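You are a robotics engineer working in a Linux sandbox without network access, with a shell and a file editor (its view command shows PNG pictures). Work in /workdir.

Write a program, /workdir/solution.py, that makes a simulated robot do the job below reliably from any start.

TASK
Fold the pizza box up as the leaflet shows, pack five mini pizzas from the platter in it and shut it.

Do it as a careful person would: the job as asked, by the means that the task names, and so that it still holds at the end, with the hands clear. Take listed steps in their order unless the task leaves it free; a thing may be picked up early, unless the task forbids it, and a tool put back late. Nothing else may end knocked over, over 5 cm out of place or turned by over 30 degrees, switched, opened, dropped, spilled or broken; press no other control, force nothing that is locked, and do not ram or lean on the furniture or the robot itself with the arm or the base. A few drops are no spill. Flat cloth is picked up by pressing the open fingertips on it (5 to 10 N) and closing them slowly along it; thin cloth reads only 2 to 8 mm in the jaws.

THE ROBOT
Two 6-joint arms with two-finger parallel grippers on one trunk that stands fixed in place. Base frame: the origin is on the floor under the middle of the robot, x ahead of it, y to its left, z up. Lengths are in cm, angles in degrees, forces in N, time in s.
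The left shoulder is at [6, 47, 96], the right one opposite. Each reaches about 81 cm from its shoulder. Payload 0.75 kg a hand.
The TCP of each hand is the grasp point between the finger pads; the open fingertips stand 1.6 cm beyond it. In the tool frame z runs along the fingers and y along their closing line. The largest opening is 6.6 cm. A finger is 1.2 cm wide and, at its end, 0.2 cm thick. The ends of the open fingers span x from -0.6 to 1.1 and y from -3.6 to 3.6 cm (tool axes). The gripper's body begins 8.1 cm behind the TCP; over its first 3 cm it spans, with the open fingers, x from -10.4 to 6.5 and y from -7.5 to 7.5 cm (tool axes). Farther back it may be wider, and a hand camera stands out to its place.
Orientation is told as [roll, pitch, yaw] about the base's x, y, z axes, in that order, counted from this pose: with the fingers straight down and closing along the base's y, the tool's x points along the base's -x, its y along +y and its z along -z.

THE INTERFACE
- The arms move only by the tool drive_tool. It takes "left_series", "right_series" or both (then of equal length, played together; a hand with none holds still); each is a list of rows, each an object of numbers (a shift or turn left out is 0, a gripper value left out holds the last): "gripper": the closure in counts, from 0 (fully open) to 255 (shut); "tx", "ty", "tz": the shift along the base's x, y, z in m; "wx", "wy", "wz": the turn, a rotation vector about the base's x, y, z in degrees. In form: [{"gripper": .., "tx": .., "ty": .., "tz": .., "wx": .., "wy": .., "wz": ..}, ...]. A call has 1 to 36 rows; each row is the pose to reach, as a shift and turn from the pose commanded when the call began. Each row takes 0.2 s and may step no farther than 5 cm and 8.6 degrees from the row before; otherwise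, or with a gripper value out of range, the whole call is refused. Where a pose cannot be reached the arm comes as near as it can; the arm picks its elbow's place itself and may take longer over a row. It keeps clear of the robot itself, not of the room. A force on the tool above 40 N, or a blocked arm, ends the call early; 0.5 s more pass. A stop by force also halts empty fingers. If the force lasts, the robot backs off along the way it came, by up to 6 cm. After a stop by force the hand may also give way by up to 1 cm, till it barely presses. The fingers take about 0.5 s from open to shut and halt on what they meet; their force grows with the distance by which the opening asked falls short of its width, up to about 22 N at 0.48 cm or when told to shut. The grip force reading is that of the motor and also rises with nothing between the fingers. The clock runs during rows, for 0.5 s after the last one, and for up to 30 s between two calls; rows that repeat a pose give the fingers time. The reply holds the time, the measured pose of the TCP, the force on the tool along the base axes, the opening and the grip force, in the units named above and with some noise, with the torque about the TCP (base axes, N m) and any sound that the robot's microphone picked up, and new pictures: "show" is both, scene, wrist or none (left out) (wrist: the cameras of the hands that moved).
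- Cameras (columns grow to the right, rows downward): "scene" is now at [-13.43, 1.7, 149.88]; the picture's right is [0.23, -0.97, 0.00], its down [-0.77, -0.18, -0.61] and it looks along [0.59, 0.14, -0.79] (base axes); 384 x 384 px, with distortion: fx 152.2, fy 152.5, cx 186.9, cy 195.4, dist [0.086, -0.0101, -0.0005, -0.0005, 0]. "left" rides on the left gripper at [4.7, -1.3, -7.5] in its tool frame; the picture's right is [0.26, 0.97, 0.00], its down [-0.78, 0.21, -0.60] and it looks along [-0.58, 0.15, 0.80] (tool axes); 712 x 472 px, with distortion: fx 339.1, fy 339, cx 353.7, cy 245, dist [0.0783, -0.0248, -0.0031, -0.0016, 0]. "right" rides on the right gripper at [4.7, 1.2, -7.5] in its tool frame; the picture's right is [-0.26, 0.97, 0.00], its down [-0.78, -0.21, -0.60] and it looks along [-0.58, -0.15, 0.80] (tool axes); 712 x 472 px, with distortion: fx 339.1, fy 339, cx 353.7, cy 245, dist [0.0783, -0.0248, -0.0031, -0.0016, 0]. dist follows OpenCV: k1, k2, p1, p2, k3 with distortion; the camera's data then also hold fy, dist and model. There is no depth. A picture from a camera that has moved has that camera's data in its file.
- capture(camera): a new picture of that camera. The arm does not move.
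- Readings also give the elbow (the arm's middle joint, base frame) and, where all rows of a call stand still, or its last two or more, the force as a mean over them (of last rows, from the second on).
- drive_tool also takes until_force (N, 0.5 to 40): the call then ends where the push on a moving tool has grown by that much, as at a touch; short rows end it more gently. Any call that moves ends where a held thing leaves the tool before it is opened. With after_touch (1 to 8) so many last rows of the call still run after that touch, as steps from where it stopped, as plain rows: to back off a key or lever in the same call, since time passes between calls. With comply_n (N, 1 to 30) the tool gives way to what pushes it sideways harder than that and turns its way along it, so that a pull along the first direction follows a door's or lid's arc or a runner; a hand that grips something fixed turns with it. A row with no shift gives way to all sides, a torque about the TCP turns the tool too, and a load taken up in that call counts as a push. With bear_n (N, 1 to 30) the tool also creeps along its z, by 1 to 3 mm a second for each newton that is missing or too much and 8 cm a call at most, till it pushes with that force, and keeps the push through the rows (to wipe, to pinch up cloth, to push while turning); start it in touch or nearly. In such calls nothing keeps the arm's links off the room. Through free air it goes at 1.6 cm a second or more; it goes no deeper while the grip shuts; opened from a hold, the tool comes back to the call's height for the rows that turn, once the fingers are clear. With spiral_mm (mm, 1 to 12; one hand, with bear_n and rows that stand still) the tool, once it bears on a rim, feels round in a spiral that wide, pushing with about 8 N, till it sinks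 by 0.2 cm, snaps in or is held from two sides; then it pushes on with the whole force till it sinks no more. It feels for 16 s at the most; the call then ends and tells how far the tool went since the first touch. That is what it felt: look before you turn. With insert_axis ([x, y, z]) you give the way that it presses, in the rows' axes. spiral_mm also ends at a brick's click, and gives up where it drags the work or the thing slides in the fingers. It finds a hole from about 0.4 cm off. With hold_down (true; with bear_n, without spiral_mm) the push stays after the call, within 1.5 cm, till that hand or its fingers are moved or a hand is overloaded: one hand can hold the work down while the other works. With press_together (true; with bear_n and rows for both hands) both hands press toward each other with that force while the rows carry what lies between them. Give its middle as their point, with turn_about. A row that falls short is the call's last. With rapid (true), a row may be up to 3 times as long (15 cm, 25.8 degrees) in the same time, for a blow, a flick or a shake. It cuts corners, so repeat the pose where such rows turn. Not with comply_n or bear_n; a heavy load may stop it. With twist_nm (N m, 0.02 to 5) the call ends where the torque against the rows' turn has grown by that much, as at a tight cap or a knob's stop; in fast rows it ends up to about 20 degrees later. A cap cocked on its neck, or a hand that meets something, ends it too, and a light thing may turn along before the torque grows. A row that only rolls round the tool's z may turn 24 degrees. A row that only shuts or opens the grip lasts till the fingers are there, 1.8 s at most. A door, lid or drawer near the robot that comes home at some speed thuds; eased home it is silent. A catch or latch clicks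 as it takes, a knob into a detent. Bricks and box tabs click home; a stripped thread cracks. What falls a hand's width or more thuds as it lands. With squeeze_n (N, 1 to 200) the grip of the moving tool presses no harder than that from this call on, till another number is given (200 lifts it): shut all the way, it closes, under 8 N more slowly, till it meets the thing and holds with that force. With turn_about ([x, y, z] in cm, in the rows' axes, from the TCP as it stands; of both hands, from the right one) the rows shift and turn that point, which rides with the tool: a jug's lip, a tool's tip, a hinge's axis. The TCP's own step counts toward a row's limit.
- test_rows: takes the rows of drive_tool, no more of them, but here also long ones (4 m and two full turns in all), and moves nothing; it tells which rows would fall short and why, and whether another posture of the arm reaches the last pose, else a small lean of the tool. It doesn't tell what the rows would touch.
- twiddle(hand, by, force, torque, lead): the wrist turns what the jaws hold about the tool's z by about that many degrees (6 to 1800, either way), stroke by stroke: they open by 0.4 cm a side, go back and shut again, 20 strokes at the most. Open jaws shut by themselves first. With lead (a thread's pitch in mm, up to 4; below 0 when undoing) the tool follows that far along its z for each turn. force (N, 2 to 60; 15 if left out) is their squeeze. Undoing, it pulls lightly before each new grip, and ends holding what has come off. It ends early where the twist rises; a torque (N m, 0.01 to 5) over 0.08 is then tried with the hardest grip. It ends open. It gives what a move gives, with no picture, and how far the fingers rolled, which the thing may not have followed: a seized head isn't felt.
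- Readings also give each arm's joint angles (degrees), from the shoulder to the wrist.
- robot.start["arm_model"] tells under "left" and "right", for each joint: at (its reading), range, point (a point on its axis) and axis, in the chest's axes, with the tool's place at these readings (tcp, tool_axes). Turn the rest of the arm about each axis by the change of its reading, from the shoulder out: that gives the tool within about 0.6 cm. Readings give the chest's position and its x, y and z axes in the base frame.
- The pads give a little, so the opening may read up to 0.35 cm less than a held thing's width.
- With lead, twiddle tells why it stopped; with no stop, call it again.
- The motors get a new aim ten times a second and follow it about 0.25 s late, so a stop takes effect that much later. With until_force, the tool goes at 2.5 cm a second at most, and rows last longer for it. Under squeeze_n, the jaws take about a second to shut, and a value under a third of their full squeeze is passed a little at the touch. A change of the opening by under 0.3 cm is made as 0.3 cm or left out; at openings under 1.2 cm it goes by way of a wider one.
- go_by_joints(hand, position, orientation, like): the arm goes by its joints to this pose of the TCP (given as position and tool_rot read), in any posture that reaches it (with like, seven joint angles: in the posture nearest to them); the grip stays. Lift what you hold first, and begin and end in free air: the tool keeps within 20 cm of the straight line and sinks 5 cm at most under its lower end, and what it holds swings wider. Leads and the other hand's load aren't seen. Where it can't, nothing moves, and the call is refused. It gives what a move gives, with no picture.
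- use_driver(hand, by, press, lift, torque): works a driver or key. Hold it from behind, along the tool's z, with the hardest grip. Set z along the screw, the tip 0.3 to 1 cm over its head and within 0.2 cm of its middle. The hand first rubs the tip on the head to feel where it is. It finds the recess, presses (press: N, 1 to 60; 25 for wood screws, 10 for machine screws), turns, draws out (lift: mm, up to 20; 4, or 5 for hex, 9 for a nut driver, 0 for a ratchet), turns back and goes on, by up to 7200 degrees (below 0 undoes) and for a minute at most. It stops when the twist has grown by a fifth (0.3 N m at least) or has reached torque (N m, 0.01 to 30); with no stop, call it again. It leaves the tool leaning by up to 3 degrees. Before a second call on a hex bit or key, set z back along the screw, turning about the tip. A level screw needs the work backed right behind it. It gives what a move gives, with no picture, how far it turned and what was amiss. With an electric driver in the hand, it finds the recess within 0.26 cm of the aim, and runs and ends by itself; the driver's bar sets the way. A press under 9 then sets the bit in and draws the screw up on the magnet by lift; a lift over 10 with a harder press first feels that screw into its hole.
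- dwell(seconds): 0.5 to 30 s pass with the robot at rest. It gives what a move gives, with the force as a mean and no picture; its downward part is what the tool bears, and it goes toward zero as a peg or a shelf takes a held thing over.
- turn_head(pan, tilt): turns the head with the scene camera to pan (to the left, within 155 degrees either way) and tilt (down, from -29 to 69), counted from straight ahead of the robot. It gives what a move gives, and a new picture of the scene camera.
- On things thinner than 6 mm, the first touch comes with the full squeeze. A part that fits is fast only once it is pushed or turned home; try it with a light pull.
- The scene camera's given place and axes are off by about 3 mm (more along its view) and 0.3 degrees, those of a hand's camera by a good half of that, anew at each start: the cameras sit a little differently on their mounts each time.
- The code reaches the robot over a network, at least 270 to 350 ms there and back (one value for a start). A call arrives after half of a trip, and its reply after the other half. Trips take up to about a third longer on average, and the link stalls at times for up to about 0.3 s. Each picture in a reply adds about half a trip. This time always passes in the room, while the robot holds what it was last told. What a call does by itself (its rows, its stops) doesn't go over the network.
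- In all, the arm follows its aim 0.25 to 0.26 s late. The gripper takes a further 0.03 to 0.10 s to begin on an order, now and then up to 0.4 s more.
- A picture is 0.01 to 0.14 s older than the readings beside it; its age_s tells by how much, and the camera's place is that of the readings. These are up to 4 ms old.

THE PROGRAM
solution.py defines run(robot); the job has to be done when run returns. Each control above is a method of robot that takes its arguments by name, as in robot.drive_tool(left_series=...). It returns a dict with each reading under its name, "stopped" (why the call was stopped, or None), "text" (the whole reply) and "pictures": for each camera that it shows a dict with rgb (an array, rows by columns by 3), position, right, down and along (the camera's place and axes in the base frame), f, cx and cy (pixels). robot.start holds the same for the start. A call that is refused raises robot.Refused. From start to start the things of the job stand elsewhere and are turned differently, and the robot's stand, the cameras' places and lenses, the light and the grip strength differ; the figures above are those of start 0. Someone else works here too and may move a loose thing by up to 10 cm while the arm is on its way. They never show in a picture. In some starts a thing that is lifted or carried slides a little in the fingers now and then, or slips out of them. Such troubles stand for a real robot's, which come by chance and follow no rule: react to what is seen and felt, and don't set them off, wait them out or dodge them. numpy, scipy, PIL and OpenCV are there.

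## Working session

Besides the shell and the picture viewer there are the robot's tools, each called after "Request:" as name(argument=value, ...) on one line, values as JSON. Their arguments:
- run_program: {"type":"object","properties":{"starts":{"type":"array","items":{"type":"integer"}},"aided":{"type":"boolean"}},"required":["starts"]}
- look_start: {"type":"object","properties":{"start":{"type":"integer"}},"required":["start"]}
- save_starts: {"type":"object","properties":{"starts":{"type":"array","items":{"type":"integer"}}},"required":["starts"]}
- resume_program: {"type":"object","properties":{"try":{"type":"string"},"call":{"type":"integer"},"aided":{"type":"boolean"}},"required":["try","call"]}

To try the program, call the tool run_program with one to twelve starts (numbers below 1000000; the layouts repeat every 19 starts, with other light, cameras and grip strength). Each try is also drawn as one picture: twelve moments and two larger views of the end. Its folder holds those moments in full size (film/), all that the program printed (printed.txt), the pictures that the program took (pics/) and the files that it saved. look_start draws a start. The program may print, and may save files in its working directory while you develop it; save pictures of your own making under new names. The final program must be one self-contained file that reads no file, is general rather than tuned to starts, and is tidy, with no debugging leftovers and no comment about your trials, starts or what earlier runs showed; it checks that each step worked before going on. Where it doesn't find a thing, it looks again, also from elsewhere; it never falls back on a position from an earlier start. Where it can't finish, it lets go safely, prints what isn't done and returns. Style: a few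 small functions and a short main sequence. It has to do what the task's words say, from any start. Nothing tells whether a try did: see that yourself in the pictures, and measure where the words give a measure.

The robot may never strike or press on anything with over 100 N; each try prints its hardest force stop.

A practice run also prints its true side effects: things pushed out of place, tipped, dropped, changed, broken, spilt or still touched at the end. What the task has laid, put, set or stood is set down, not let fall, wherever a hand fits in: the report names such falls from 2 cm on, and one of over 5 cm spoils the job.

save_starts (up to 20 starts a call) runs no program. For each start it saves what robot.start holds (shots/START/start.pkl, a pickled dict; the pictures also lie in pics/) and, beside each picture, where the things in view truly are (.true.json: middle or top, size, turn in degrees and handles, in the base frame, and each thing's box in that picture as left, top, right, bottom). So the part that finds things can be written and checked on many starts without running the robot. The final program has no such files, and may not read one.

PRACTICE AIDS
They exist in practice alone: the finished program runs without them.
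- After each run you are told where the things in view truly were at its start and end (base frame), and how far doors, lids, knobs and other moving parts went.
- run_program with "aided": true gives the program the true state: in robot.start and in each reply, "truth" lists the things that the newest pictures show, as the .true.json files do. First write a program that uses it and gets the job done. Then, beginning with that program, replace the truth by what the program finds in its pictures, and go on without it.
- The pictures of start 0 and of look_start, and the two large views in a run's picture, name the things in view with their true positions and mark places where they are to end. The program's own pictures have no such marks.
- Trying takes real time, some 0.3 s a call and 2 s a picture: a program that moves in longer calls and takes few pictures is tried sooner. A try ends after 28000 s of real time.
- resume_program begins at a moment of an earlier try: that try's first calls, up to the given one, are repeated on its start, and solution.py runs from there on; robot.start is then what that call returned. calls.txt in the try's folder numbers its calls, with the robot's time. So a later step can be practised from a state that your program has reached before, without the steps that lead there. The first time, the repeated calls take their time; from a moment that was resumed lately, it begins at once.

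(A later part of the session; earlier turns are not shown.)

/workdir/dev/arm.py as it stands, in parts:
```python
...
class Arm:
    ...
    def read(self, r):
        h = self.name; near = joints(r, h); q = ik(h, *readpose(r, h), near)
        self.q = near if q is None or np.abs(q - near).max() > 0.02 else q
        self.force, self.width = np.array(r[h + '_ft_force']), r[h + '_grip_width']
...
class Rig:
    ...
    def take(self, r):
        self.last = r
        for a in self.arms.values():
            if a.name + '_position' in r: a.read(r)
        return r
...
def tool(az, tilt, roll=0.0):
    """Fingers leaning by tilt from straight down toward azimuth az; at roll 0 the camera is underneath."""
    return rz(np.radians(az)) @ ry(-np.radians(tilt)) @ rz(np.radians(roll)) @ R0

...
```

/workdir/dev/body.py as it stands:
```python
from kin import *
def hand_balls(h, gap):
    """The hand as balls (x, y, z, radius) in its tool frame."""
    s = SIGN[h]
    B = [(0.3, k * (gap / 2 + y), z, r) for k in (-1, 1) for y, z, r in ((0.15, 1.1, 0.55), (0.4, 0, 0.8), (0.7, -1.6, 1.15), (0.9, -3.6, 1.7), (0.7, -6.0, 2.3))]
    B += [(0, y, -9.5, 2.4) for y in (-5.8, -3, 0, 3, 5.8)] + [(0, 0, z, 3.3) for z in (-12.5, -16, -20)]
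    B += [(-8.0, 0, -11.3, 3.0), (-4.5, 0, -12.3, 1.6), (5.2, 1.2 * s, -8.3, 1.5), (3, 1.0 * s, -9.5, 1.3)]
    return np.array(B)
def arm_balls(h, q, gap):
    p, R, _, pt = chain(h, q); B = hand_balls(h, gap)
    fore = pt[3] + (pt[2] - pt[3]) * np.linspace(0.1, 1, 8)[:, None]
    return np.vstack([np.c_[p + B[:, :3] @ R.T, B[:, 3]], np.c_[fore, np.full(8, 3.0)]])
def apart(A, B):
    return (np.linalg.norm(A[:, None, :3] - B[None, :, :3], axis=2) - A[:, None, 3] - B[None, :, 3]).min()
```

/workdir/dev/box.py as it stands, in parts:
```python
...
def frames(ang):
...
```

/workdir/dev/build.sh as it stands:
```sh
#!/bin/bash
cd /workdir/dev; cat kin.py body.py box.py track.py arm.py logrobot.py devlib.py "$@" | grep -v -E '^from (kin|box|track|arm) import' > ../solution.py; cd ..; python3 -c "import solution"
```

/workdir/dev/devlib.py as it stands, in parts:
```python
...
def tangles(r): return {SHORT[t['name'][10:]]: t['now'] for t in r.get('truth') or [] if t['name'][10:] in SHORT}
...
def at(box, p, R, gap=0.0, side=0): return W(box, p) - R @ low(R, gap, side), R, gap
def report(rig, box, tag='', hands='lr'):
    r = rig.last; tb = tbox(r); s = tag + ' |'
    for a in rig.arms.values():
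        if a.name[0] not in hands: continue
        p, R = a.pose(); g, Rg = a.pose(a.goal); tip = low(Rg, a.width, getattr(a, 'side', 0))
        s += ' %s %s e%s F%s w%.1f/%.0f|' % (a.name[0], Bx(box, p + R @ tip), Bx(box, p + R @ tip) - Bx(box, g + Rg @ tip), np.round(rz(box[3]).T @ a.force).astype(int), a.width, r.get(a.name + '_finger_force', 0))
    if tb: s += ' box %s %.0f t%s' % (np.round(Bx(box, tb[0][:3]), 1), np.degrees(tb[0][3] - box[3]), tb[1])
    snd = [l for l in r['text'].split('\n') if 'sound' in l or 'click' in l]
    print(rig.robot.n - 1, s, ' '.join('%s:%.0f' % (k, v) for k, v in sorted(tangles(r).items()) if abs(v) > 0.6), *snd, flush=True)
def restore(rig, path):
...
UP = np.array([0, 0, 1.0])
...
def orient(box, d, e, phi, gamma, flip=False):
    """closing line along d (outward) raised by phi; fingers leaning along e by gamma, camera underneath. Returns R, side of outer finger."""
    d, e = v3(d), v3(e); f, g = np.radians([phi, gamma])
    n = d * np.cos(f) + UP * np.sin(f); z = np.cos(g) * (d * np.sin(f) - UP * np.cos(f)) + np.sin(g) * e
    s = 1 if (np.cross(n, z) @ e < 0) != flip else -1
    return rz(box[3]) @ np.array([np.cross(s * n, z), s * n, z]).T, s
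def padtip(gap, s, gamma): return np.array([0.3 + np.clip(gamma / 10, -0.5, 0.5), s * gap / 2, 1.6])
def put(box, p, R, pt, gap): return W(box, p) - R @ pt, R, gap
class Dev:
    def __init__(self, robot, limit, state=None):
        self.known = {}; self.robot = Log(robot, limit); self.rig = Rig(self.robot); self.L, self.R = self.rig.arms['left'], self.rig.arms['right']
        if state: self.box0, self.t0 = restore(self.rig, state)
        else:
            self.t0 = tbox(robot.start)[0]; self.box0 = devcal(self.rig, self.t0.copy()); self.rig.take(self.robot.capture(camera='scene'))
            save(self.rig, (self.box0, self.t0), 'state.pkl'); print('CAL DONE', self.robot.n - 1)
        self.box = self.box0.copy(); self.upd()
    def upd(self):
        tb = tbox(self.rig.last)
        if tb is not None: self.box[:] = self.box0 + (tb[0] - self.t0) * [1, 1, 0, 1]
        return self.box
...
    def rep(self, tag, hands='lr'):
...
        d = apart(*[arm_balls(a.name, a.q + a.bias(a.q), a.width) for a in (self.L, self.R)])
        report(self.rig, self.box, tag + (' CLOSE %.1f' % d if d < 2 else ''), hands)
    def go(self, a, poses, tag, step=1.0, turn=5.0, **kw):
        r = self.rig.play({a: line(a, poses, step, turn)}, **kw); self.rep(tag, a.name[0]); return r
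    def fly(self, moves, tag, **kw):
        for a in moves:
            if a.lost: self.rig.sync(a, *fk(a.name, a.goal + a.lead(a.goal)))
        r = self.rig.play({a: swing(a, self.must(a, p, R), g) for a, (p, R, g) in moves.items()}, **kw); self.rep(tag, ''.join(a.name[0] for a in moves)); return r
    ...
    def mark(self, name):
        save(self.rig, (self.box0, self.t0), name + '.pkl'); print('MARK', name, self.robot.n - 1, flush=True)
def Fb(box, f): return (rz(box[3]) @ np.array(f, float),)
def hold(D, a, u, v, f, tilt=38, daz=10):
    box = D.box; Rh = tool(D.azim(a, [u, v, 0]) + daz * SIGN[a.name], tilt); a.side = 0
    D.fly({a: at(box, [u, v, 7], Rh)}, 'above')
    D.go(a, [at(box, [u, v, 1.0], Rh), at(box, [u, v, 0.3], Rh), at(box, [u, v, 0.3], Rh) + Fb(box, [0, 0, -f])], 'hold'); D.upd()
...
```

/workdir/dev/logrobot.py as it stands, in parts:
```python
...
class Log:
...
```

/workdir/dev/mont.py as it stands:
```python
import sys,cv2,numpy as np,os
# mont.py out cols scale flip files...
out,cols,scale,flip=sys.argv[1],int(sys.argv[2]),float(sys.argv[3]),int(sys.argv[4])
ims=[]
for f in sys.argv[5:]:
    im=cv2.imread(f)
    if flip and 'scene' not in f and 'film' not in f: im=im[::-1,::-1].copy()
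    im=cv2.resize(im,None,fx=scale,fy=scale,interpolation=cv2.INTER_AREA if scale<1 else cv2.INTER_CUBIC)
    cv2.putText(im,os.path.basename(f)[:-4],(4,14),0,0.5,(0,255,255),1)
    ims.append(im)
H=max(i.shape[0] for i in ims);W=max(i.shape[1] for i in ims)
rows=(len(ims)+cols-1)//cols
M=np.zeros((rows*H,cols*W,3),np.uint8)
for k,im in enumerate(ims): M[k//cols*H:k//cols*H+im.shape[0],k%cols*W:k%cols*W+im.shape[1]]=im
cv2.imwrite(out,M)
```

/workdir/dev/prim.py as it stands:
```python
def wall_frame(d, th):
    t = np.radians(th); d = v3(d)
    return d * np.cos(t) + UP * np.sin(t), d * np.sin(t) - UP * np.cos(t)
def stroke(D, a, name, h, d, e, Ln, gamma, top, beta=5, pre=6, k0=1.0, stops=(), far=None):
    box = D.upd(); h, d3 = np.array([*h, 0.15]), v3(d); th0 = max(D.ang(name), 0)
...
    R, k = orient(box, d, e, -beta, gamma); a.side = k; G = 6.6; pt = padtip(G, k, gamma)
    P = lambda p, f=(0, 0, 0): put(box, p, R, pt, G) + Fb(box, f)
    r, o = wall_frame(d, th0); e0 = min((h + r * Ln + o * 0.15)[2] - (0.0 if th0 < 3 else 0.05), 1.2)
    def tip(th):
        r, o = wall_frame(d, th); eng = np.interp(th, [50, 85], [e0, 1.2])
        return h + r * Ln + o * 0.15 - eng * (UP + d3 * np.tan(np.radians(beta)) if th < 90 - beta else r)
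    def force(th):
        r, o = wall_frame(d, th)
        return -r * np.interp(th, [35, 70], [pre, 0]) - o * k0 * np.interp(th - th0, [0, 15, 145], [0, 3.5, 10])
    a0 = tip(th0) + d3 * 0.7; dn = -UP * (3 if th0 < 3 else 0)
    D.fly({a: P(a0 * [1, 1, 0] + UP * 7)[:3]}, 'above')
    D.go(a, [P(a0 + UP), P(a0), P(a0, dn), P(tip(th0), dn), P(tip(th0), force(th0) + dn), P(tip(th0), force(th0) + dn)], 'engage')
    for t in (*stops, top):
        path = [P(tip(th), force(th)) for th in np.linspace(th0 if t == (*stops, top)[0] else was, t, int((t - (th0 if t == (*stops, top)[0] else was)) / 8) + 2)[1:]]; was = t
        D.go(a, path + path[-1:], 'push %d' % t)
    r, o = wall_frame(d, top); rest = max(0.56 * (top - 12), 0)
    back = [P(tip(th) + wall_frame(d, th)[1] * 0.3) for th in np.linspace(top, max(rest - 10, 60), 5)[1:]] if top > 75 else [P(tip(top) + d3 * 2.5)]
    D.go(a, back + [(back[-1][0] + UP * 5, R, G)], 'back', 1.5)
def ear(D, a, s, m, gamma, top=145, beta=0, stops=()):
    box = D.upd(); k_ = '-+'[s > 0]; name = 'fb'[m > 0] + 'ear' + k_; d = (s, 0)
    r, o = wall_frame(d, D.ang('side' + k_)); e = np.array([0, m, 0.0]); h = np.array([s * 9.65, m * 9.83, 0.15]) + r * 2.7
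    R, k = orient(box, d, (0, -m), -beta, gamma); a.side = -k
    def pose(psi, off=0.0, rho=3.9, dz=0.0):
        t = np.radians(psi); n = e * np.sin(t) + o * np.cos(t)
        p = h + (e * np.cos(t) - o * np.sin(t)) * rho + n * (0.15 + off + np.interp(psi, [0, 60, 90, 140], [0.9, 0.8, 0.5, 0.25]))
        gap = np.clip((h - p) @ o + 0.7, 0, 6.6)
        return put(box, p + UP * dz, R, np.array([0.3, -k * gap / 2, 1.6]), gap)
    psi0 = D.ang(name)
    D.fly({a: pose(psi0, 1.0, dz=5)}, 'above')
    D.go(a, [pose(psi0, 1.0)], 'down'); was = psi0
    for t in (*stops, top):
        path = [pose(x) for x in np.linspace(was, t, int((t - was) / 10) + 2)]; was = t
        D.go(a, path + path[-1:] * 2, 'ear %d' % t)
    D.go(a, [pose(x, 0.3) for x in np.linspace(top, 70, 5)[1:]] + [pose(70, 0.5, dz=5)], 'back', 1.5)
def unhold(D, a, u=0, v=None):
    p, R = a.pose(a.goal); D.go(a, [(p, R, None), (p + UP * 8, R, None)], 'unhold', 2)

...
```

```bash
cd /workdir/dev
python3 - <<'E'
s=open('prim.py').read()
s=s.replace("th0 = max(D.ang(name), 0)\n","th0 = max(D.ang(name), 0)\n    if far: Rf, tf = frames(D.angles())[far[0]]; x = Rf @ np.array([*far[1], 0.0]) + tf - h; th0 = max(np.degrees(np.arctan2(x[2], x @ d3)), 0)\n")
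s=s.replace("k0=1.0, stops=()):","k0=1.0, stops=(), far=None):")
s=s.replace("[0, 15, 145], [0, 1.5, 8])","[0, 15, 145], [0, 3.5, 10])")
s+='''
def roll(D, a, gamma, beta=27, u=0.0):
    box = D.upd(); A = D.angles(); al0, ps0 = A.get('front', 0), A.get('top', 0) + A.get('inner', 0)
    def pose(al, ps, beta, off=0.0, dz=0.0, gap=None, f=0.0):
        Rf, tf = frames(dict(front=al, top=ps / 2, inner=ps / 2))['inner']
        p = Rf @ np.array([u, -19.0, -0.15 - off]) + tf; R, k = orient(box, (0, -1), (1, 0), -beta, gamma); a.side = -k
        g = np.clip((p[1] + 10.4) / np.cos(np.radians(beta)), 4.2 if ps < 91 else 0, 6.6) if gap is None else gap
        return put(box, p + UP * dz, R, padtip(g, -k, gamma), g) + Fb(box, Rf[:, 2] * f)
    D.fly({a: pose(al0, ps0, beta, 1.6, 4)[:3]}, 'above')
    D.go(a, [pose(al0, ps0, beta, 1.6), pose(al0, ps0, beta, 0.5)], 'near')
    D.go(a, [pose(al, ps0, beta, 0.5, f=2) for al in np.linspace(al0, 90, 5)], 'wall up')
    D.go(a, [pose(90, ps, beta, 0.3, f=4) for ps in np.linspace(ps0, 90, 5)], 'ps 90')
    D.go(a, [pose(90, ps, b, 0, f=4) for ps, b in ((105, 24), (120, 20), (135, 15))], 'ps 135')
    D.go(a, [pose(90, ps, b, 0) for ps, b in ((150, 10), (165, 5), (180, 0))], 'ps 180')
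    p = pose(90, 180, 0, gap=1.0)
    D.go(a, [p[:2] + (0.0,)] * 4, 'squeeze')
    D.go(a, [p[:2] + (3.0,)] * 3, 'open')
    D.go(a, [(p[0] + UP * 7, p[1], 3.0)], 'up', 1.5, show='both')
'''
open('prim.py','w').write(s)
s=open('devlib.py').read()
s=s.replace("    def ang(self, n): return tangles(self.rig.last).get(n, 0.0)\n","    def ang(self, n): return self.angles().get(n, 0.0)\n    def angles(self):\n        self.known.update(tangles(self.rig.last)); return self.known\n")
s=s.replace("        self.robot = Log(robot, limit); self.rig","        self.known = {}; self.robot = Log(robot, limit); self.rig")
s=s.replace("    def rep(self, tag, hands='lr'):\n","    def rep(self, tag, hands='lr'):\n        self.angles()\n")
s=s.replace("if abs(v) > 0.15), *snd","if abs(v) > 0.6), *snd").replace("'%s:%.1f' % (k, v) for k, v in sorted(tangles(r).items())","'%s:%.0f' % (k, v) for k, v in sorted(tangles(r).items())")
open('devlib.py','w').write(s)
E
cat > exp12.py <<'E'
def run(robot):
    D = Dev(robot, 1500, '/workdir/runs/018_start12/pinched.pkl'); L, Rr, box = D.L, D.R, D.box
    hold(D, Rr, 0, -7, 24)
    stroke(D, L, 'side-', (-9.65, 5), (-1, 0), (0, -1), 4.8, 20, 150)
    stroke(D, L, 'side+', (9.65, 7), (1, 0), (0, -1), 4.8, 25, 155)
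    D.fly({L: at(box, [0, 14, 14], tool(-90, 25), 6.6)}, 'away', show='both'); D.mark('sides')
    if min(D.ang('side+'), D.ang('side-')) < 60: return
    ear(D, L, 1, 1, 15, stops=(90,)); ear(D, L, -1, 1, 10, 160)
    D.fly({L: at(box, [0, 14, 14], tool(-90, 25), 6.6)}, 'away', show='both'); D.mark('bears')
    unhold(D, Rr); D.fly({Rr: at(box, [0, -18, 14], tool(80, 25), 6.6)}, 'away', show='both')
    hold(D, L, 0, 5, 18, 30)
    ear(D, Rr, -1, -1, 15); ear(D, Rr, 1, -1, 30)
    D.fly({Rr: at(box, [0, -18, 14], tool(80, 25), 6.6)}, 'away', show='both'); D.mark('fears')
    if min(D.ang('fear+'), D.ang('fear-')) < 55: return
    far = ('inner', (0, -20.2))
    for top in (35, 100): stroke(D, Rr, 'front', (0, -10.16), (0, -1), (1, 0), 10.04, 5, top, beta=20, pre=4, k0=0.5, far=far)
    D.mark('front')
    if D.ang('front') > 25: roll(D, Rr, 5); D.mark('rolled')
E
./build.sh prim.py exp12.py
```

```text
(no output)
```

Request:
resume_program(try="018_start12", call=28, aided=true)

```text
start 12: the program ran to its end; ended at 231 s after 51 calls; force stops 0; side effects: pizza box is still touched; pizza box inner is still touched; picture: runs/020_start12/film.png
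truly, at the start (base frame, cm): pizza box middle [40.1, 6.6, 74.1], turned -1.0 degrees; mini pizza middle [35.9, -25.5, 76.0], turned -84.0 degrees; pizza box inside top [40.1, 6.8, 74.3], turned -1.0 degrees; mini pizza middle [43.7, -29.0, 76.0], turned 136.0 degrees; mini pizza middle [28.6, -31.5, 76.0], turned -14.0 degrees; mini pizza middle [44.2, -38.4, 76.0], turned 66.0 degrees; mini pizza middle [36.4, -35.0, 76.0], turned -154.0 degrees; pizza box left front ear middle [27.9, -5.9, 74.1], turned to -0.0 degrees (shut 90.0, open 0.0); pizza box left side middle [28.1, 6.8, 74.1], turned to 0.0 degrees (shut 90.0, open 0.0); pizza box front wall middle [39.9, -6.0, 74.1], turned to -0.0 degrees (shut 90.0, open 0.0); pizza box wall top middle [39.9, -8.7, 74.1], turned to -0.0 degrees (shut 90.0, open 0.0); pizza box inner wall middle [39.9, -11.4, 74.1], turned to 0.0 degrees (shut 90.0, open 0.0); pizza box left back ear middle [28.3, 19.3, 74.1], turned to 0.0 degrees (shut 90.0, open 0.0); pizza box right front ear middle [52.0, -6.3, 74.1], turned to -0.0 degrees (shut 90.0, open 0.0); pizza box back wall middle [40.3, 19.2, 74.1], turned to -0.0 degrees (shut 90.0, open 0.0); pizza box right side middle [52.2, 6.4, 74.1], turned to 0.0 degrees (shut 90.0, open 0.0)
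truly, at the end (base frame, cm): pizza box middle [40.2, 6.5, 74.1], turned 1.0 degrees; mini pizza middle [35.9, -25.5, 76.0], turned -84.0 degrees; pizza box inside top [40.2, 6.7, 74.3], turned 1.0 degrees; mini pizza middle [43.7, -29.0, 76.0], turned 136.0 degrees; mini pizza middle [28.6, -31.5, 76.0], turned -14.0 degrees; mini pizza middle [44.2, -38.4, 76.0], turned 66.0 degrees; mini pizza middle [36.4, -35.0, 76.0], turned -154.0 degrees; pizza box inner wall middle [40.4, -2.5, 81.3], turned to 3.5 degrees (shut 90.0, open 0.0); pizza box wall top middle [40.4, -4.1, 79.2], turned to 41.7 degrees (shut 90.0, open 0.0); pizza box front wall middle [40.4, -4.0, 76.5], turned to 82.3 degrees (shut 90.0, open 0.0); pizza box back wall middle [40.1, 19.1, 74.1], turned to 0.0 degrees (shut 90.0, open 0.0); pizza box left back ear middle [31.4, 16.5, 77.6], turned to 84.3 degrees (shut 90.0, open 0.0); pizza box right front ear middle [49.0, -3.0, 77.8], turned to 95.1 degrees (shut 90.0, open 0.0); pizza box right back ear middle [49.0, 17.1, 77.6], turned to 74.6 degrees (shut 90.0, open 0.0); pizza box left front ear middle [31.9, -3.2, 77.7], turned to 94.5 degrees (shut 90.0, open 0.0); pizza box left side middle [29.3, 6.3, 76.2], turned to 57.2 degrees (shut 90.0, open 0.0)
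truly, parts that move: pizza box left front ear turns from 90 (shut) to 0 (open) degrees: -0 at the start, -17.4 to 162.9 on the way, 94.5 at the end; pizza box left side turns from 90 (shut) to 0 (open) degrees: 0 at the start, 0 to 143.4 on the way, 57.2 at the end; pizza box front wall turns from 90 (shut) to 0 (open) degrees: -0 at the start, -0 to 123.4 on the way, 82.3 at the end; pizza box wall top turns from 90 (shut) to 0 (open) degrees: -0 at the start, -0 to 78.8 on the way, 41.7 at the end; pizza box inner wall turns from 90 (shut) to 0 (open) degrees: 0 at the start, 0 to 16.9 on the way, 3.5 at the end; pizza box left back ear turns from 90 (shut) to 0 (open) degrees: 0 at the start, -17.4 to 158.5 on the way, 84.3 at the end; pizza box right front ear turns from 90 (shut) to 0 (open) degrees: -0 at the start, -5.7 to 162.9 on the way, 95.1 at the end; pizza box back wall turns from 90 (shut) to 0 (open) degrees: -0 at the start, -0 to -0 on the way, 0 at the end
6/0| box [-0.1 -0.4  0.1] -1 t0 bear+:75 bear-:84 fear+:73 fear-:73 inner:1 side-:74
38 back | r [  0.16 -21.18  10.82] e[0.16 0.02 0.11] F[ 1  1 -4] w6.6/0| box [-0.1 -0.4  0.1] -1 t0 bear+:75 bear-:84 fear+:73 inner:1 side+:71 side-:74
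39 above | r [  0.09 -21.16   6.97] e[ 0.09 -0.07  0.05] F[ 1 -1  3] w6.6/0| box [-0.1 -0.5  0.1] -1 t0 bear+:75 bear-:84 fear+:73 inner:1 side+:71 side-:74
40 engage | r [ -0.14 -20.33   0.15] e[-0.14  0.06  0.23] F[-6 -8  3] w6.6/1| box [-0.1 -0.5  0.1] -1 t0 bear+:75 bear-:84 fear+:73 fear-:73 inner:1 side-:74 top:1
41 push 100 | r [ 0.03 -8.64  9.08] e[0.04 0.36 0.28] F[-5 -9  2] w6.6/1| box [-0.1 -0.5  0.1] -1 t0 bear+:75 bear-:84 fear+:102 front:95 inner:7 side+:68 side-:70 top:8
42 back | r [  0.13 -15.66  13.21] e[ 0.13 -0.01  0.1 ] F[ 0  0 -5] w6.6/0| box [-0.1 -0.5  0.1] -1 t0 bear+:75 bear-:84 fear+:73 front:46 inner:1 side+:68 side-:70 top:1
MARK front 42
43 above | r [  0.03 -17.61   9.48] e[ 0.03 -0.11  0.01] F[ 6  4 -3] w4.2/0| box [-0.1 -0.5  0.1] -1 t0 bear+:75 bear-:84 fear+:73 front:46 inner:1 side+:68 side-:70 top:1
44 near | r [  0.22 -16.75   6.44] e[ 0.22 -0.08  0.24] F[-1 -1 -4] w4.2/0| box [-0.1 -0.5  0.1] -1 t0 bear+:75 bear-:84 fear+:73 front:49 inner:1 side+:68 side-:70 top:1
45 wall up | r [  0.11 -10.74   9.06] e[ 0.11 -0.06  0.06] F[-5 -7  0] w4.1/0| box [-0.1 -0.5  0.1] -1 t0 bear+:75 bear-:84 fear+:88 fear-:88 front:86 inner:3 side-:69 top:3
46 ps 90 | r [ 0.05 -5.92  6.55] e[0.05 0.39 0.67] F[-6 -6 11] w4.6/2| box [-0.1 -0.5  0.1] -1 t0 bear+:75 bear-:84 fear+:129 fear-:129 front:101 inner:13 side-:69 top:45
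47 ps 135 | r [ 0.07 -5.67  6.16] e[0.07 1.31 3.2 ] F[-16 -15  29] w3.6/4| box [-0.1 -0.5  0.1] -1 t0 bear+:75 bear-:84 fear+:137 fear-:136 front:102 inner:17 side-:71 top:48
48 ps 180 CLOSE 1.0 | r [ 0.14 -6.46  4.8 ] e[0.14 2.58 3.21] F[-2  3 17] w1.4/7| box [-0.1 -0.5  0.1] -1 t0 bear+:75 bear-:84 fear+:153 fear-:153 front:115 inner:10 side-:52 top:59
49 squeeze CLOSE 1.1 | r [ 0.17 -7.09  4.68] e[0.17 2.38 3.09] F[-4 -1 19] w0.5/23| box [-0.1 -0.5  0.1] -1 t0 bear+:75 bear-:84 fear+:156 fear-:155 front:118 inner:4 side-:50 top:58
50 open CLOSE 1.6 | r [ 0.16 -6.57  4.12] e[0.16 1.64 2.53] F[-4  0 17] w3.0/0| box [-0.1 -0.5  0.1] -1 t0 bear+:75 bear-:84 fear+:163 fear-:163 front:123 inner:4 side-:46 top:79
51 up | r [ 0.02 -8.16  8.81] e[0.02 0.07 0.22] F[ 0  0 -4] w3.0/0| box [-0.1 -0.5  0.1] -1 t0 bear+:75 bear-:84 fear+:95 fear-:95 front:82 inner:4 side-:57 top:42
MARK rolled 51
```

```bash
cd /workdir; head -42 runs/020_start12/printed.txt | cut -c1-200 | sed 's/ w[0-9.]*\/[0-9]*|/|/'; ls runs/020_start12/pics
```

```text
1 above | r [-0.14 -7.05  7.14] e[-0.14 -0.05  0.14] F[-4 -5  3]| box [-0.1 -0.5  0.2] -1 t0 side+:9 side-:10
2 hold | r [-0.02 -7.05  0.53] e[-0.02 -0.05  0.23] F[ 1  0 22]| box [-0.1 -0.5  0.1] -1 t0 side+:9 side-:10
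3 above | l [-15.15   5.03   6.97] e[ 0.01  0.03 -0.02] F[ 4 -5 -3]| box [-0.1 -0.5  0.1] -1 t0 side+:9 side-:10
4 engage | l [-14.36   5.2    0.06] e[0.1  0.2  0.02] F[-8  3  4]| box [-0.1 -0.5  0.1] -1 t0 side+:9 side-:10
5 push 150 | l [-6.57  4.96  2.45] e[ 0.16 -0.04  0.38] F[-7  4 17]| box [ 0.  -0.5  0.1] -2 t0 bear-:-17 fear-:-17 side+:9 side-:143
6 back | l [-11.88   5.07   8.32] e[ 0.08  0.07 -0.09] F[ 0  1 -5]| box [ 0.  -0.5  0.1] -2 t0 bear-:-7 fear-:-7 side+:9 side-:74
7 above | l [15.32  7.38  6.74] e[ 0.16  0.38 -0.25] F[-9  5  1]| box [-0.1 -0.5  0.1] -1 t0 fear-:-7 side+:9 side-:74
8 engage | l [14.91  7.3  -0.  ] e[ 0.44  0.3  -0.04] F[14 -2  6]| box [-0.1 -0.5  0.1] -1 t0 fear-:-7 side+:9 side-:74
9 push 155 | l [7.05 7.01 2.23] e[0.48 0.01 0.43] F[ 3  2 16]| box [-0.4 -0.4  0.1] 1 t0 bear+:-6 fear+:-6 fear-:-7 side+:138 side-:74
10 back | l [11.87  7.01  8.49] e[ 0.13  0.01 -0.01] F[ 0 -1 -4]| box [-0.4 -0.4  0.1] 1 t0 fear-:-7 side+:71 side-:74
11 away | l [ 3.45 13.94 13.97] e[ 0.03 -0.08 -0.03] F[ 7 -2 -1]| box [-0.4 -0.4  0.1] 1 t0 fear-:-7 side+:71 side-:74
MARK sides 11
12 above | l [12.42 14.41  6.92] e[0.06 0.22 0.  ] F[-6  4  0]| box [-0.1 -0.5  0.1] -1 t0 fear-:-7 side+:71 side-:74
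13 down | l [12.49 14.39  1.92] e[0.13 0.2  0.01] F[ 2 -1  3]| box [-0.1 -0.5  0.1] -1 t0 fear-:-7 side+:71 side-:74
14 ear 90 | l [ 6.93 11.21  3.93] e[0.19 0.25 0.1 ] F[-6  5  2]| box [-0.1 -0.5  0.1] -1 t0 bear+:87 fear-:-7 side+:78 side-:74
15 ear 145 | l [8.04 7.54 3.36] e[ 0.07  0.19 -0.04] F[-7  6  1]| box [-0.1 -0.5  0.1] -1 t0 bear+:144 fear-:-7 side+:71 side-:74
16 back | l [ 7.33 12.97  8.68] e[0.01 0.05 0.08] F[-1  0 -4]| box [-0.1 -0.5  0.1] -1 t0 bear+:75 fear-:-7 side+:72 side-:74
17 above | l [-12.61  13.89   6.71] e[ 0.07 -0.07 -0.24] F[ 4 -4 -4]| box [-0.1 -0.5  0.1] -1 t0 bear-:-7 fear-:-7 side+:72 side-:74
18 down | l [-12.71  13.84   1.92] e[-0.03 -0.12 -0.04] F[0 0 4]| box [-0.1 -0.5  0.1] -1 t0 bear-:-7 fear-:-7 side+:72 side-:74
19 ear 160 | l [-8.6   6.77  3.11] e[ 0.04 -0.02 -0.02] F[-2  3  2]| box [-0.1 -0.5  0.1] -1 t0 bear-:158 fear-:-7 side+:72 side-:72
20 back | l [-7.29 12.95  8.42] e[-0.12  0.03 -0.13] F[ 0  0 -4]| box [-0.1 -0.5  0.1] -1 t0 bear-:84 fear-:-7 side+:72 side-:74
21 away | l [ 3.44 13.97 13.95] e[ 0.04  0.07 -0.05] F[-4  3  0]| box [-0.1 -0.5  0.1] -1 t0 bear+:75 bear-:84 fear-:-7 side+:72 side-:74
MARK bears 21
22 unhold | r [-0.01 -7.1   8.45] e[-0.09  0.    0.15] F[ 0  0 -5]| box [-0.1 -0.5  0.2] -1 t0 bear+:75 bear-:84 fear-:-7 side+:72 side-:74
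23 away | r [  0.08 -18.18  14.  ] e[ 0.09 -0.18 -0.  ] F[ 6  4 -2]| box [-0.1 -0.5  0.2] -1 t0 bear+:75 bear-:84 fear-:-7
24 above | l [-0.13  5.    7.04] e[-0.13 -0.    0.04] F[1 0 2]| box [-0.1 -0.5  0.2] -1 t0 bear+:75 bear-:84 side+:72 side-:74
25 hold | l [-0.14  5.    0.32] e[-0.14  0.    0.02] F[ 1 -2 12]| box [ 0.  -0.6  0.1] -1 t0 bear+:75 bear-:84 side+:72 side-:74
26 above | r [-12.59 -13.93   7.01] e[0.08 0.02 0.09] F[1 1 3]| box [-0.1 -0.5  0.1] -1 t0 bear+:75 bear-:84 fear-:-7 side+:72 side-:74
27 down | r [-12.57 -13.93   2.01] e[0.1  0.02 0.09] F[2 0 3]| box [-0.1 -0.5  0.1] -1 t0 bear+:75 bear-:84 fear-:-6 side+:72 side-:74
28 ear 145 | r [-7.6  -7.55  3.43] e[ 0.19 -0.2   0.11] F[-4 -7  1]| box [-0.1 -0.5  0.1] -1 t0 bear+:75 bear-:84 fear-:140 side+:72 side-:76
29 back | r [ -7.01 -12.92   8.61] e[ 0.15 -0.01  0.1 ] F[ 0  1 -5]| box [-0.1 -0.5  0.1] -1 t0 bear+:75 bear-:84 fear-:73 side+:72 side-:74
30 above | r [ 12.68 -14.63   6.75] e[ 0.32 -0.49 -0.05] F[-10  -5   0]| box [-0.1 -0.5  0.1] -1 t0 bear+:75 bear-:84 side+:72 side-:74
31 down | r [ 12.46 -14.52   1.72] e[ 0.1  -0.37 -0.08] F[-4 -2  3]| box [-0.1 -0.5  0.1] -1 t0 bear+:75 bear-:84 side+:72 side-:74
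32 ear 145 | r [ 8.08 -7.58  3.34] e[ 0.13 -0.28  0.07] F[-9 -7  2]| box [-0.1 -0.5  0.1] -1 t0 bear+:75 bear-:84 fear+:142 side+:68 side-:74
33 back | r [  7.48 -12.85   8.75] e[0.11 0.02 0.28] F[ 2  1 -4]| box [-0.2 -0.5  0.1] -1 t0 bear+:75 bear-:84 fear+:73 side+:71 side-:74
34 away | r [ -3.42 -17.39  14.01] e[-0.07 -0.08  0.01] F[ 6  6 -2]| box [-0.2 -0.5  0.1] -1 t0 bear+:75 bear-:84 fear+:73 fear-:73 side+:71 side-:74
MARK fears 34
35 above | r [ -0.03 -21.29   6.8 ] e[-0.03 -0.16 -0.11] F[-2  0  2]| box [-0.1 -0.5  0.1] -1 t0 bear+:75 bear-:84 fear+:73 side+:71 side-:74
36 engage | r [  0.01 -20.28   0.15] e[0.01 0.16 0.24] F[-6 -9  4]| box [-0.1 -0.4  0.1] -1 t0 bear+:75 bear-:84 fear+:73 fear-:73 side-:74
37 push 35 | r [ -0.58 -17.84   5.92] e[-0.58  0.86  0.22] F[ 0  0 -5]| box [-0.1 -0.4  0.1] -1 t0 bear+:75 bear-:84 fear+:73 fear-:73 inner:1 side-:74
38 back | r [  0.16 -21.18  10.82] e[0.16 0.02 0.11] F[ 1  1 -4]| box [-0.1 -0.4  0.1] -1 t0 bear+:75 bear-:84 fear+:73 inner:1 side+:71 side-:74
39 above | r [  0.09 -21.16   6.97] e[ 0.09 -0.07  0.05] F[ 1 -1  3]| box [-0.1 -0.5  0.1] -1 t0 bear+:75 bear-:84 fear+:73 inner:1 side+:71 side-:74
059_left.json
059_left.png
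059_scene.json
059_scene.png
072_left.json
072_left.png
072_scene.json
072_scene.png
074_right.json
074_right.png
074_scene.json
074_scene.png
087_right.json
087_right.png
087_scene.json
087_scene.png
107_right.json
107_right.png
107_scene.json
107_scene.png
```

```bash
cd /workdir/dev
python3 - <<'E'
s=open('prim.py').read()
s=s[:s.index('def roll(')]+'''
def roll(D, a, gamma, way, beta=27, u=0.0, approach=True, fmax=24):
    box = D.upd(); A = D.angles(); al0, ps0 = A.get('front', 0), A.get('top', 0) + A.get('inner', 0)
    def pose(al, ps, beta, off=0.0, dz=0.0, gap=None, f=0.0):
        top = min(0.7 * ps, 90); Rf, tf = frames(dict(front=al, top=top, inner=ps - top))['inner']
        p = Rf @ np.array([u, -19.2, -0.15 - off]) + tf; R, k = orient(box, (0, -1), (1, 0), -beta, gamma); a.side = -k
        o = wall_frame((0, -1), al)[1]
        g = np.clip((0.25 - (p - [0, -10.16, 0.15]) @ o) / np.sin(np.radians(al + beta)), 4.4 if ps < 91 else 0, 6.6) if gap is None else gap
        return put(box, p + UP * dz, R, padtip(g, -k, gamma), g) + Fb(box, Rf[:, 2] * f)
    if approach:
        D.fly({a: pose(al0, ps0, beta, 1.8, 4)[:3]}, 'above')
        D.go(a, [pose(al0, ps0, beta, 1.8), pose(al0, ps0, beta, 0.5)] + [pose(al, ps0, beta, 0.4, f=2) for al in np.linspace(al0, way[0][0], 4)], 'wall up')
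    for al, ps, b in way:
        D.go(a, [pose(al, ps, b, np.interp(ps, [0, 100], [0.3, 0]), f=5 if ps < 140 else 0)], 'roll %d %d' % (al, ps), 0.6)
        if a.force[2] > fmax: return False
    if ps < 180: return True
    p = pose(90, 180, 0, gap=1.0)
    D.go(a, [p[:2] + (0.0,)] * 4, 'squeeze')
    D.go(a, [p[:2] + (3.0,)] * 3, 'open')
    D.go(a, [(p[0] + UP * 7, p[1], 3.0)], 'up', 1.5, show='both')
    return True
'''
s=s.replace("np.linspace(top, 70, 5)[1:]] + [pose(70, 0.5, dz=5)]","np.linspace(top, top / 2 - 5, 5)[1:]] + [pose(top / 2 - 5, 0.5, dz=5)]")
s=s.replace("(0.0 if th0 < 3 else 0.05)","(-0.0 if th0 < 3 else 0.05)").replace("dn = -UP * (3 if th0 < 3 else 0)","dn = -UP * (7 if th0 < 3 else 0)")
open('prim.py','w').write(s)
E
cat > exp13.py <<'E'
def run(robot):
    D = Dev(robot, 1500, '/workdir/runs/020_start12/bears.pkl'); L, Rr, box = D.L, D.R, D.box
    unhold(D, Rr); D.fly({Rr: at(box, [0, -18, 14], tool(80, 25), 6.6)}, 'away', show='both')
    hold(D, L, 0, 6, 20, 30)
    ear(D, Rr, -1, -1, 15, 108); ear(D, Rr, 1, -1, 30, 108)
    D.fly({Rr: at(box, [0, -18, 14], tool(80, 25), 6.6)}, 'away', show='both'); D.mark('fears')
    far = ('inner', (0, -20.2))
    for _ in range(3):
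        stroke(D, Rr, 'front', (0, -10.16), (0, -1), (1, 0), 10.04, 5, 92, beta=20, pre=4, k0=0.5, far=far, stops=(30, 45, 60, 75))
        if D.ang('front') > 25: break
    else: return
    D.mark('front')
    roll(D, Rr, 5, [(85, 15, 27), (85, 30, 27), (83, 50, 27), (82, 70, 27), (84, 90, 27), (86, 105, 24), (88, 120, 20), (90, 135, 15), (90, 150, 10), (90, 165, 5), (90, 180, 0)]); D.mark('rolled')
    D.rig.take(D.robot.capture(camera='left'))
E
./build.sh prim.py exp13.py
```

```text
(no output)
```

Request:
resume_program(try="020_start12", call=49, aided=true)

```text
start 12: the program ran to its end; ended at 267 s after 54 calls; force stops 0; side effects: pizza box is still touched; picture: runs/021_start12/film.png
truly, at the start (base frame, cm): pizza box middle [40.1, 6.6, 74.1], turned -1.0 degrees; mini pizza middle [35.9, -25.5, 76.0], turned -84.0 degrees; pizza box inside top [40.1, 6.8, 74.3], turned -1.0 degrees; mini pizza middle [43.7, -29.0, 76.0], turned 136.0 degrees; mini pizza middle [28.6, -31.5, 76.0], turned -14.0 degrees; mini pizza middle [44.2, -38.4, 76.0], turned 66.0 degrees; mini pizza middle [36.4, -35.0, 76.0], turned -154.0 degrees; pizza box left front ear middle [27.9, -5.9, 74.1], turned to -0.0 degrees (shut 90.0, open 0.0); pizza box left side middle [28.1, 6.8, 74.1], turned to 0.0 degrees (shut 90.0, open 0.0); pizza box front wall middle [39.9, -6.0, 74.1], turned to -0.0 degrees (shut 90.0, open 0.0); pizza box wall top middle [39.9, -8.7, 74.1], turned to -0.0 degrees (shut 90.0, open 0.0); pizza box inner wall middle [39.9, -11.4, 74.1], turned to 0.0 degrees (shut 90.0, open 0.0); pizza box left back ear middle [28.3, 19.3, 74.1], turned to 0.0 degrees (shut 90.0, open 0.0); pizza box right front ear middle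 [52.0, -6.3, 74.1], turned to -0.0 degrees (shut 90.0, open 0.0); pizza box back wall middle [40.3, 19.2, 74.1], turned to -0.0 degrees (shut 90.0, open 0.0); pizza box right side middle [52.2, 6.4, 74.1], turned to 0.0 degrees (shut 90.0, open 0.0)
truly, at the end (base frame, cm): pizza box middle [40.3, 6.5, 74.1], turned 1.0 degrees; mini pizza middle [35.9, -25.5, 76.0], turned -84.0 degrees; pizza box inside top [40.2, 6.6, 74.3], turned 1.0 degrees; mini pizza middle [43.7, -29.0, 76.0], turned 136.0 degrees; mini pizza middle [28.6, -31.5, 76.0], turned -14.0 degrees; mini pizza middle [44.2, -38.4, 76.0], turned 66.0 degrees; mini pizza middle [36.4, -35.0, 76.0], turned -154.0 degrees; pizza box inner wall middle [40.4, -3.7, 80.1], turned to 1.6 degrees (shut 90.0, open 0.0); pizza box wall top middle [40.4, -5.9, 78.5], turned to 83.7 degrees (shut 90.0, open 0.0); pizza box back wall middle [40.1, 19.0, 74.2], turned to 0.0 degrees (shut 90.0, open 0.0); pizza box front wall middle [40.4, -4.9, 76.2], turned to 58.7 degrees (shut 90.0, open 0.0); pizza box left back ear middle [31.9, 16.5, 77.4], turned to 84.3 degrees (shut 90.0, open 0.0); pizza box right back ear middle [48.4, 17.1, 77.4], turned to 74.6 degrees (shut 90.0, open 0.0); pizza box left front ear middle [32.4, -3.0, 77.5], turned to 98.4 degrees (shut 90.0, open 0.0); pizza box left side middle [29.6, 6.3, 76.4], turned to 65.7 degrees (shut 90.0, open 0.0); pizza box right side middle [50.9, 6.6, 76.3], turned to 65.2 degrees (shut 90.0, open 0.0)
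truly, parts that move: pizza box left front ear turns from 90 (shut) to 0 (open) degrees: -0 at the start, -17.4 to 170.4 on the way, 98.4 at the end; pizza box left side turns from 90 (shut) to 0 (open) degrees: 0 at the start, 0 to 143.4 on the way, 65.7 at the end; pizza box front wall turns from 90 (shut) to 0 (open) degrees: -0 at the start, -0 to 105.5 on the way, 58.7 at the end; pizza box wall top turns from 90 (shut) to 0 (open) degrees: -0 at the start, -0 to 143 on the way, 83.7 at the end; pizza box inner wall turns from 90 (shut) to 0 (open) degrees: 0 at the start, 0 to 13.5 on the way, 1.6 at the end; pizza box left back ear turns from 90 (shut) to 0 (open) degrees: 0 at the start, -17.4 to 158.5 on the way, 84.3 at the end; pizza box right front ear turns from 90 (shut) to 0 (open) degrees: -0 at the start, -5.7 to 170.3 on the way, 98.4 at the end; pizza box back wall turns from 90 (shut) to 0 (open) degrees: -0 at the start, -0 to -0 on the way, 0 at the end
40 roll 85 15 | r [ -0.15 -10.     9.23] e[-0.15  0.32  0.06] F[-5 -7 -1] w4.3/0| box [-0.1 -0.5  0.1] -1 t0 bear+:75 bear-:84 fear+:90 fear-:90 front:89 inner:4 side-:63 top:5
41 roll 85 30 | r [-0.17 -8.88  9.09] e[-0.17  0.36  0.14] F[-5 -7  4] w4.3/0| box [-0.1 -0.5  0.1] -1 t0 bear+:75 bear-:84 fear+:99 fear-:99 front:94 inner:6 side-:64 top:7
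42 roll 83 50 | r [-0.17 -8.23  8.22] e[-0.17  0.02 -0.08] F[-6 -7  3] w4.3/0| box [-0.1 -0.5  0.1] -1 t0 bear+:75 bear-:84 fear+:108 fear-:109 front:98 inner:8 side-:64 top:10
43 roll 82 70 | r [-0.16 -7.02  7.56] e[-0.16  0.32  0.26] F[-6 -7  8] w4.4/0| box [-0.1 -0.5  0.1] -1 t0 bear+:75 bear-:84 fear+:117 fear-:117 front:101 inner:13 side-:63 top:22
44 roll 84 90 | r [-0.15 -5.97  6.57] e[-0.15  0.57  0.7 ] F[-3 -3 10] w4.8/2| box [-0.1 -0.5  0.1] -1 t0 bear+:75 bear-:84 fear+:134 fear-:134 front:104 inner:13 side-:63 top:38
45 roll 86 105 | r [-0.17 -5.53  5.57] e[-0.17  0.72  0.89] F[-3  0  9] w4.8/3| box [-0.1 -0.5  0.1] -1 t0 bear+:75 bear-:84 fear+:150 fear-:149 front:106 inner:14 side-:66 top:55
46 roll 88 120 | r [-0.15 -6.2   3.68] e[-0.15  0.18  0.16] F[-6 -3  6] w4.4/2| box [-0.1 -0.5  0.1] -1 t0 bear+:75 bear-:84 fear+:166 fear-:166 front:100 inner:11 side-:66 top:97
47 roll 90 135 | r [-0.11 -6.73  2.65] e[-0.11  0.08  0.09] F[-8 -4  6] w3.8/1| box [-0.1 -0.5  0.1] -1 t0 bear+:75 bear-:84 fear+:170 fear-:170 front:101 inner:10 side-:66 top:117
48 roll 90 150 | r [-0.03 -7.25  2.3 ] e[-0.03  0.35  0.37] F[-7 -7  4] w2.8/2| box [-0.1 -0.5  0.1] -1 t0 bear+:75 bear-:84 fear+:170 fear-:170 front:98 inner:10 side-:66 top:128
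49 roll 90 165 | r [-0.03 -7.62  2.32] e[-0.03  0.5   0.74] F[ -9 -10   9] w2.3/14| box [-0.1 -0.5  0.1] -1 t0 bear+:75 bear-:84 fear+:168 fear-:168 front:93 inner:4 side-:66 top:138
50 roll 90 180 | r [-0.01 -7.89  2.35] e[-0.01  0.78  0.96] F[-6 -7  9] w2.1/19| box [-0.1 -0.5  0.1] -1 t0 bear+:75 bear-:84 fear+:167 fear-:167 front:90 inner:3 side-:66 top:142
51 squeeze | r [-0.01 -7.91  2.35] e[-0.01  0.72  0.96] F[-8 -8 10] w2.1/23| box [-0.1 -0.5  0.1] -1 t0 bear+:75 bear-:84 fear+:167 fear-:167 front:90 inner:2 side-:66 top:143
52 open | r [-0.02 -7.72  1.79] e[-0.02  0.47  0.4 ] F[-7 -6  3] w3.0/0| box [-0.1 -0.5  0.1] -1 t0 bear+:75 bear-:84 fear+:163 fear-:163 front:80 inner:6 side-:66 top:143
53 up | r [-0.29 -8.08  8.65] e[-0.29  0.09  0.26] F[ 1  0 -4] w3.1/0| box [-0.1 -0.5  0.1] -1 t0 bear+:75 bear-:84 fear+:98 fear-:98 front:59 inner:2 side-:66 top:84
MARK rolled 53
```

```bash
cd /workdir; sed -n '5,43p' runs/021_start12/printed.txt | cut -c1-200 | sed 's/ w[0-9.]*\/[0-9]*|/|/; s/bear+:75 bear-:84//'; ls runs/021_start12/pics; python3 dev/mont.py tmp/a.png 2 1 0 $(ls runs/021_start12/pics/*.png | tail -4)
```

```text
5 above | r [-12.59 -13.9    7.  ] e[0.07 0.05 0.08] F[0 1 3]| box [-0.1 -0.5  0.1] -1 t0  fear-:-7 side+:72 side-:74
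6 down | r [-12.65 -13.92   2.  ] e[0.01 0.04 0.08] F[1 0 3]| box [-0.1 -0.5  0.1] -1 t0  fear-:-7 side+:72 side-:74
7 ear 108 | r [-6.65 -9.74  3.75] e[-0.01 -0.1   0.06] F[-4 -7  1]| box [-0.1 -0.5  0.1] -1 t0  fear-:108 side+:72 side-:79
8 back | r [ -8.27 -13.96   8.32] e[0.04 0.02 0.16] F[-1  0 -4]| box [-0.1 -0.5  0.1] -1 t0  fear-:55 side+:72 side-:70
9 above | r [ 12.47 -14.45   6.78] e[ 0.12 -0.31 -0.02] F[-9 -6  1]| box [-0.1 -0.5  0.1] -1 t0  side+:72 side-:70
10 down | r [ 12.39 -14.5    1.63] e[ 0.04 -0.35 -0.17] F[-2 -1  3]| box [-0.1 -0.5  0.1] -1 t0  side+:72 side-:70
11 ear 108 | r [ 6.89 -9.9   3.63] e[ 0.22 -0.31 -0.07] F[-9 -6  2]| box [-0.1 -0.5  0.1] -1 t0  fear+:103 side+:69 side-:70
12 back | r [  8.48 -13.89   8.23] e[0.02 0.04 0.15] F[ 2  2 -5]| box [-0.1 -0.5  0.1] -1 t0  fear+:52 side+:71 side-:70
13 away | r [ -3.3  -17.48  13.98] e[ 0.03 -0.17 -0.02] F[ 7  5 -2]| box [-0.1 -0.5  0.1] -1 t0  fear+:52 fear-:55 side+:71 side-:70
MARK fears 13
14 above | r [ -0.15 -21.29   6.75] e[-0.14 -0.18 -0.18] F[-1 -1  2]| box [-0.1 -0.5  0.1] -1 t0  fear+:52 side+:71 side-:70
15 engage | r [ -0.04 -20.93   0.17] e[-0.04 -0.5   0.25] F[ -7 -11  10]| box [-0.1 -0.5  0.1] -1 t0  fear+:52 fear-:55 side-:70
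16 push 30 | r [ -0.52 -18.23   5.28] e[-0.52  0.91  0.32] F[ 0  0 -4]| box [-0.1 -0.5  0.1] -1 t0  fear+:52 fear-:55 inner:1 side-:70
17 push 45 | r [ -0.51 -16.76   7.39] e[-0.51  0.82  0.32] F[ 1  0 -4]| box [-0.1 -0.5  0.1] -1 t0  fear+:52 fear-:55 inner:1 side-:70
18 push 60 | r [ -0.45 -14.74   8.5 ] e[-0.45  0.66  0.15] F[-6 -6  0]| box [-0.1 -0.5  0.1] -1 t0  fear+:52 fear-:55 side+:71 side-:70
19 push 75 | r [ -0.57 -12.12   9.25] e[-0.57  0.77  0.35] F[-6 -7  0]| box [-0.1 -0.5  0.1] -1 t0  fear+:52 fear-:55 side+:71 side-:70
20 push 92 | r [-0.69 -9.4   9.14] e[-0.69  0.82  0.23] F[-6 -7  0]| box [-0.1 -0.5  0.1] -1 t0  fear+:52 fear-:55 side+:71 side-:70
21 back | r [  0.08 -15.65  13.4 ] e[0.08 0.01 0.2 ] F[ 2  0 -4]| box [-0.1 -0.5  0.1] -1 t0  fear+:52 fear-:55 side+:71 side-:70
22 above | r [ -0.03 -21.15   7.1 ] e[-0.03 -0.07  0.18] F[ 7  5 -3]| box [-0.1 -0.5  0.1] -1 t0  fear+:52 inner:1 side+:71 side-:70
23 engage | r [  0.06 -21.22   0.14] e[ 0.06 -0.82  0.23] F[-13 -19  18]| box [-0.1 -0.5  0.1] -1 t0  fear+:52 fear-:55 inner:1 side-:70
24 push 30 | r [ -0.6  -18.27   5.14] e[-0.6   0.84  0.27] F[ 1  1 -5]| box [-0.1 -0.5  0.1] -1 t0  fear+:52 fear-:55 inner:1 side-:70 top:1
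25 push 45 | r [ -0.54 -16.72   7.32] e[-0.54  0.82  0.35] F[ 1  0 -5]| box [-0.1 -0.5  0.1] -1 t0  fear+:52 fear-:55 inner:1 side-:70 top:1
26 push 60 | r [ -0.37 -14.63   8.48] e[-0.37  0.75  0.19] F[-6 -6  1]| box [-0.1 -0.5  0.1] -1 t0  fear+:52 fear-:55 side+:71 side-:70 top:1
27 push 75 | r [ -0.57 -12.18   9.14] e[-0.57  0.71  0.26] F[-6 -7  1]| box [-0.1 -0.5  0.1] -1 t0  fear+:52 fear-:55 side+:71 side-:70 top:1
28 push 92 | r [-0.62 -9.46  8.99] e[-0.62  0.76  0.08] F[-6 -7  0]| box [-0.1 -0.5  0.1] -1 t0  fear+:52 fear-:55 side+:71 side-:70 top:1
29 back | r [  0.14 -15.73  13.25] e[ 0.14 -0.09  0.11] F[ 0  1 -4]| box [-0.1 -0.5  0.1] -1 t0  fear+:52 fear-:55 side+:71 side-:70 top:1
30 above | r [  0.06 -21.2    6.99] e[ 0.06 -0.14  0.07] F[ 7  5 -3]| box [-0.1 -0.5  0.1] -1 t0  fear+:52 inner:1 side+:71 side-:70 top:1
31 engage | r [ -0.04 -20.43   0.14] e[-0.04 -0.06  0.22] F[-4 -7  6]| box [-0.1 -0.5  0.1] -1 t0  fear+:52 fear-:55 inner:1 side-:70 top:1
32 push 30 | r [ -0.1  -18.99   4.88] e[-0.1   0.12  0.07] F[-1 -3 -5]| box [-0.1 -0.5  0.1] -1 t0  fear+:52 fear-:55 front:21 inner:8 side-:70 top:9
33 push 45 | r [ -0.1  -17.43   6.95] e[-0.1   0.11  0.04] F[ 0 -3 -4]| box [-0.1 -0.5  0.1] -1 t0  fear+:56 fear-:58 front:35 inner:9 side-:67 top:10
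34 push 60 | r [  0.04 -15.29   8.4 ] e[0.04 0.08 0.17] F[-6 -8  0]| box [-0.1 -0.5  0.1] -1 t0  fear+:66 fear-:68 front:50 inner:9 side-:64 top:10
35 push 75 | r [  0.09 -12.74   9.18] e[0.09 0.16 0.32] F[-7 -9  3]| box [-0.1 -0.4  0.1] -1 t0  fear+:77 fear-:78 front:67 inner:9 side-:64 top:10
36 push 92 | r [ 0.08 -9.98  9.22] e[0.08 0.25 0.32] F[-6 -9  2]| box [-0.1 -0.4  0.1] -1 t0  fear+:87 fear-:87 front:85 inner:8 side-:64 top:9
37 back | r [  0.06 -15.47  13.11] e[0.06 0.15 0.02] F[ 0  0 -5]| box [-0.1 -0.4  0.1] -1 t0  fear+:58 front:40 inner:1 side+:61 side-:64 top:1
MARK front 37
38 above | r [  0.03 -18.19   8.74] e[0.03 0.1  0.07] F[ 6  4 -3]| box [-0.1 -0.5  0.1] -1 t0  fear+:58 front:40 inner:1 side+:61 side-:64 top:1
39 wall up | r [  0.01 -11.45   9.08] e[ 0.01 -0.09 -0.04] F[-5 -6  1]| box [-0.1 -0.5  0.1] -1 t0  fear+:84 fear-:85 front:80 inner:4 side-:63 top:4
40 roll 85 15 | r [ -0.15 -10.     9.23] e[-0.15  0.32  0.06] F[-5 -7 -1]| box [-0.1 -0.5  0.1] -1 t0  fear+:90 fear-:90 front:89 inner:4 side-:63 top:5
41 roll 85 30 | r [-0.17 -8.88  9.09] e[-0.17  0.36  0.14] F[-5 -7  4]| box [-0.1 -0.5  0.1] -1 t0  fear+:99 fear-:99 front:94 inner:6 side-:64 top:7
073_left.json
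073_left.png
073_scene.json
073_scene.png
075_right.json
075_right.png
075_scene.json
075_scene.png
088_right.json
088_right.png
088_scene.json
088_scene.png
134_right.json
134_right.png
134_scene.json
134_scene.png
135_left.json
135_left.png
```

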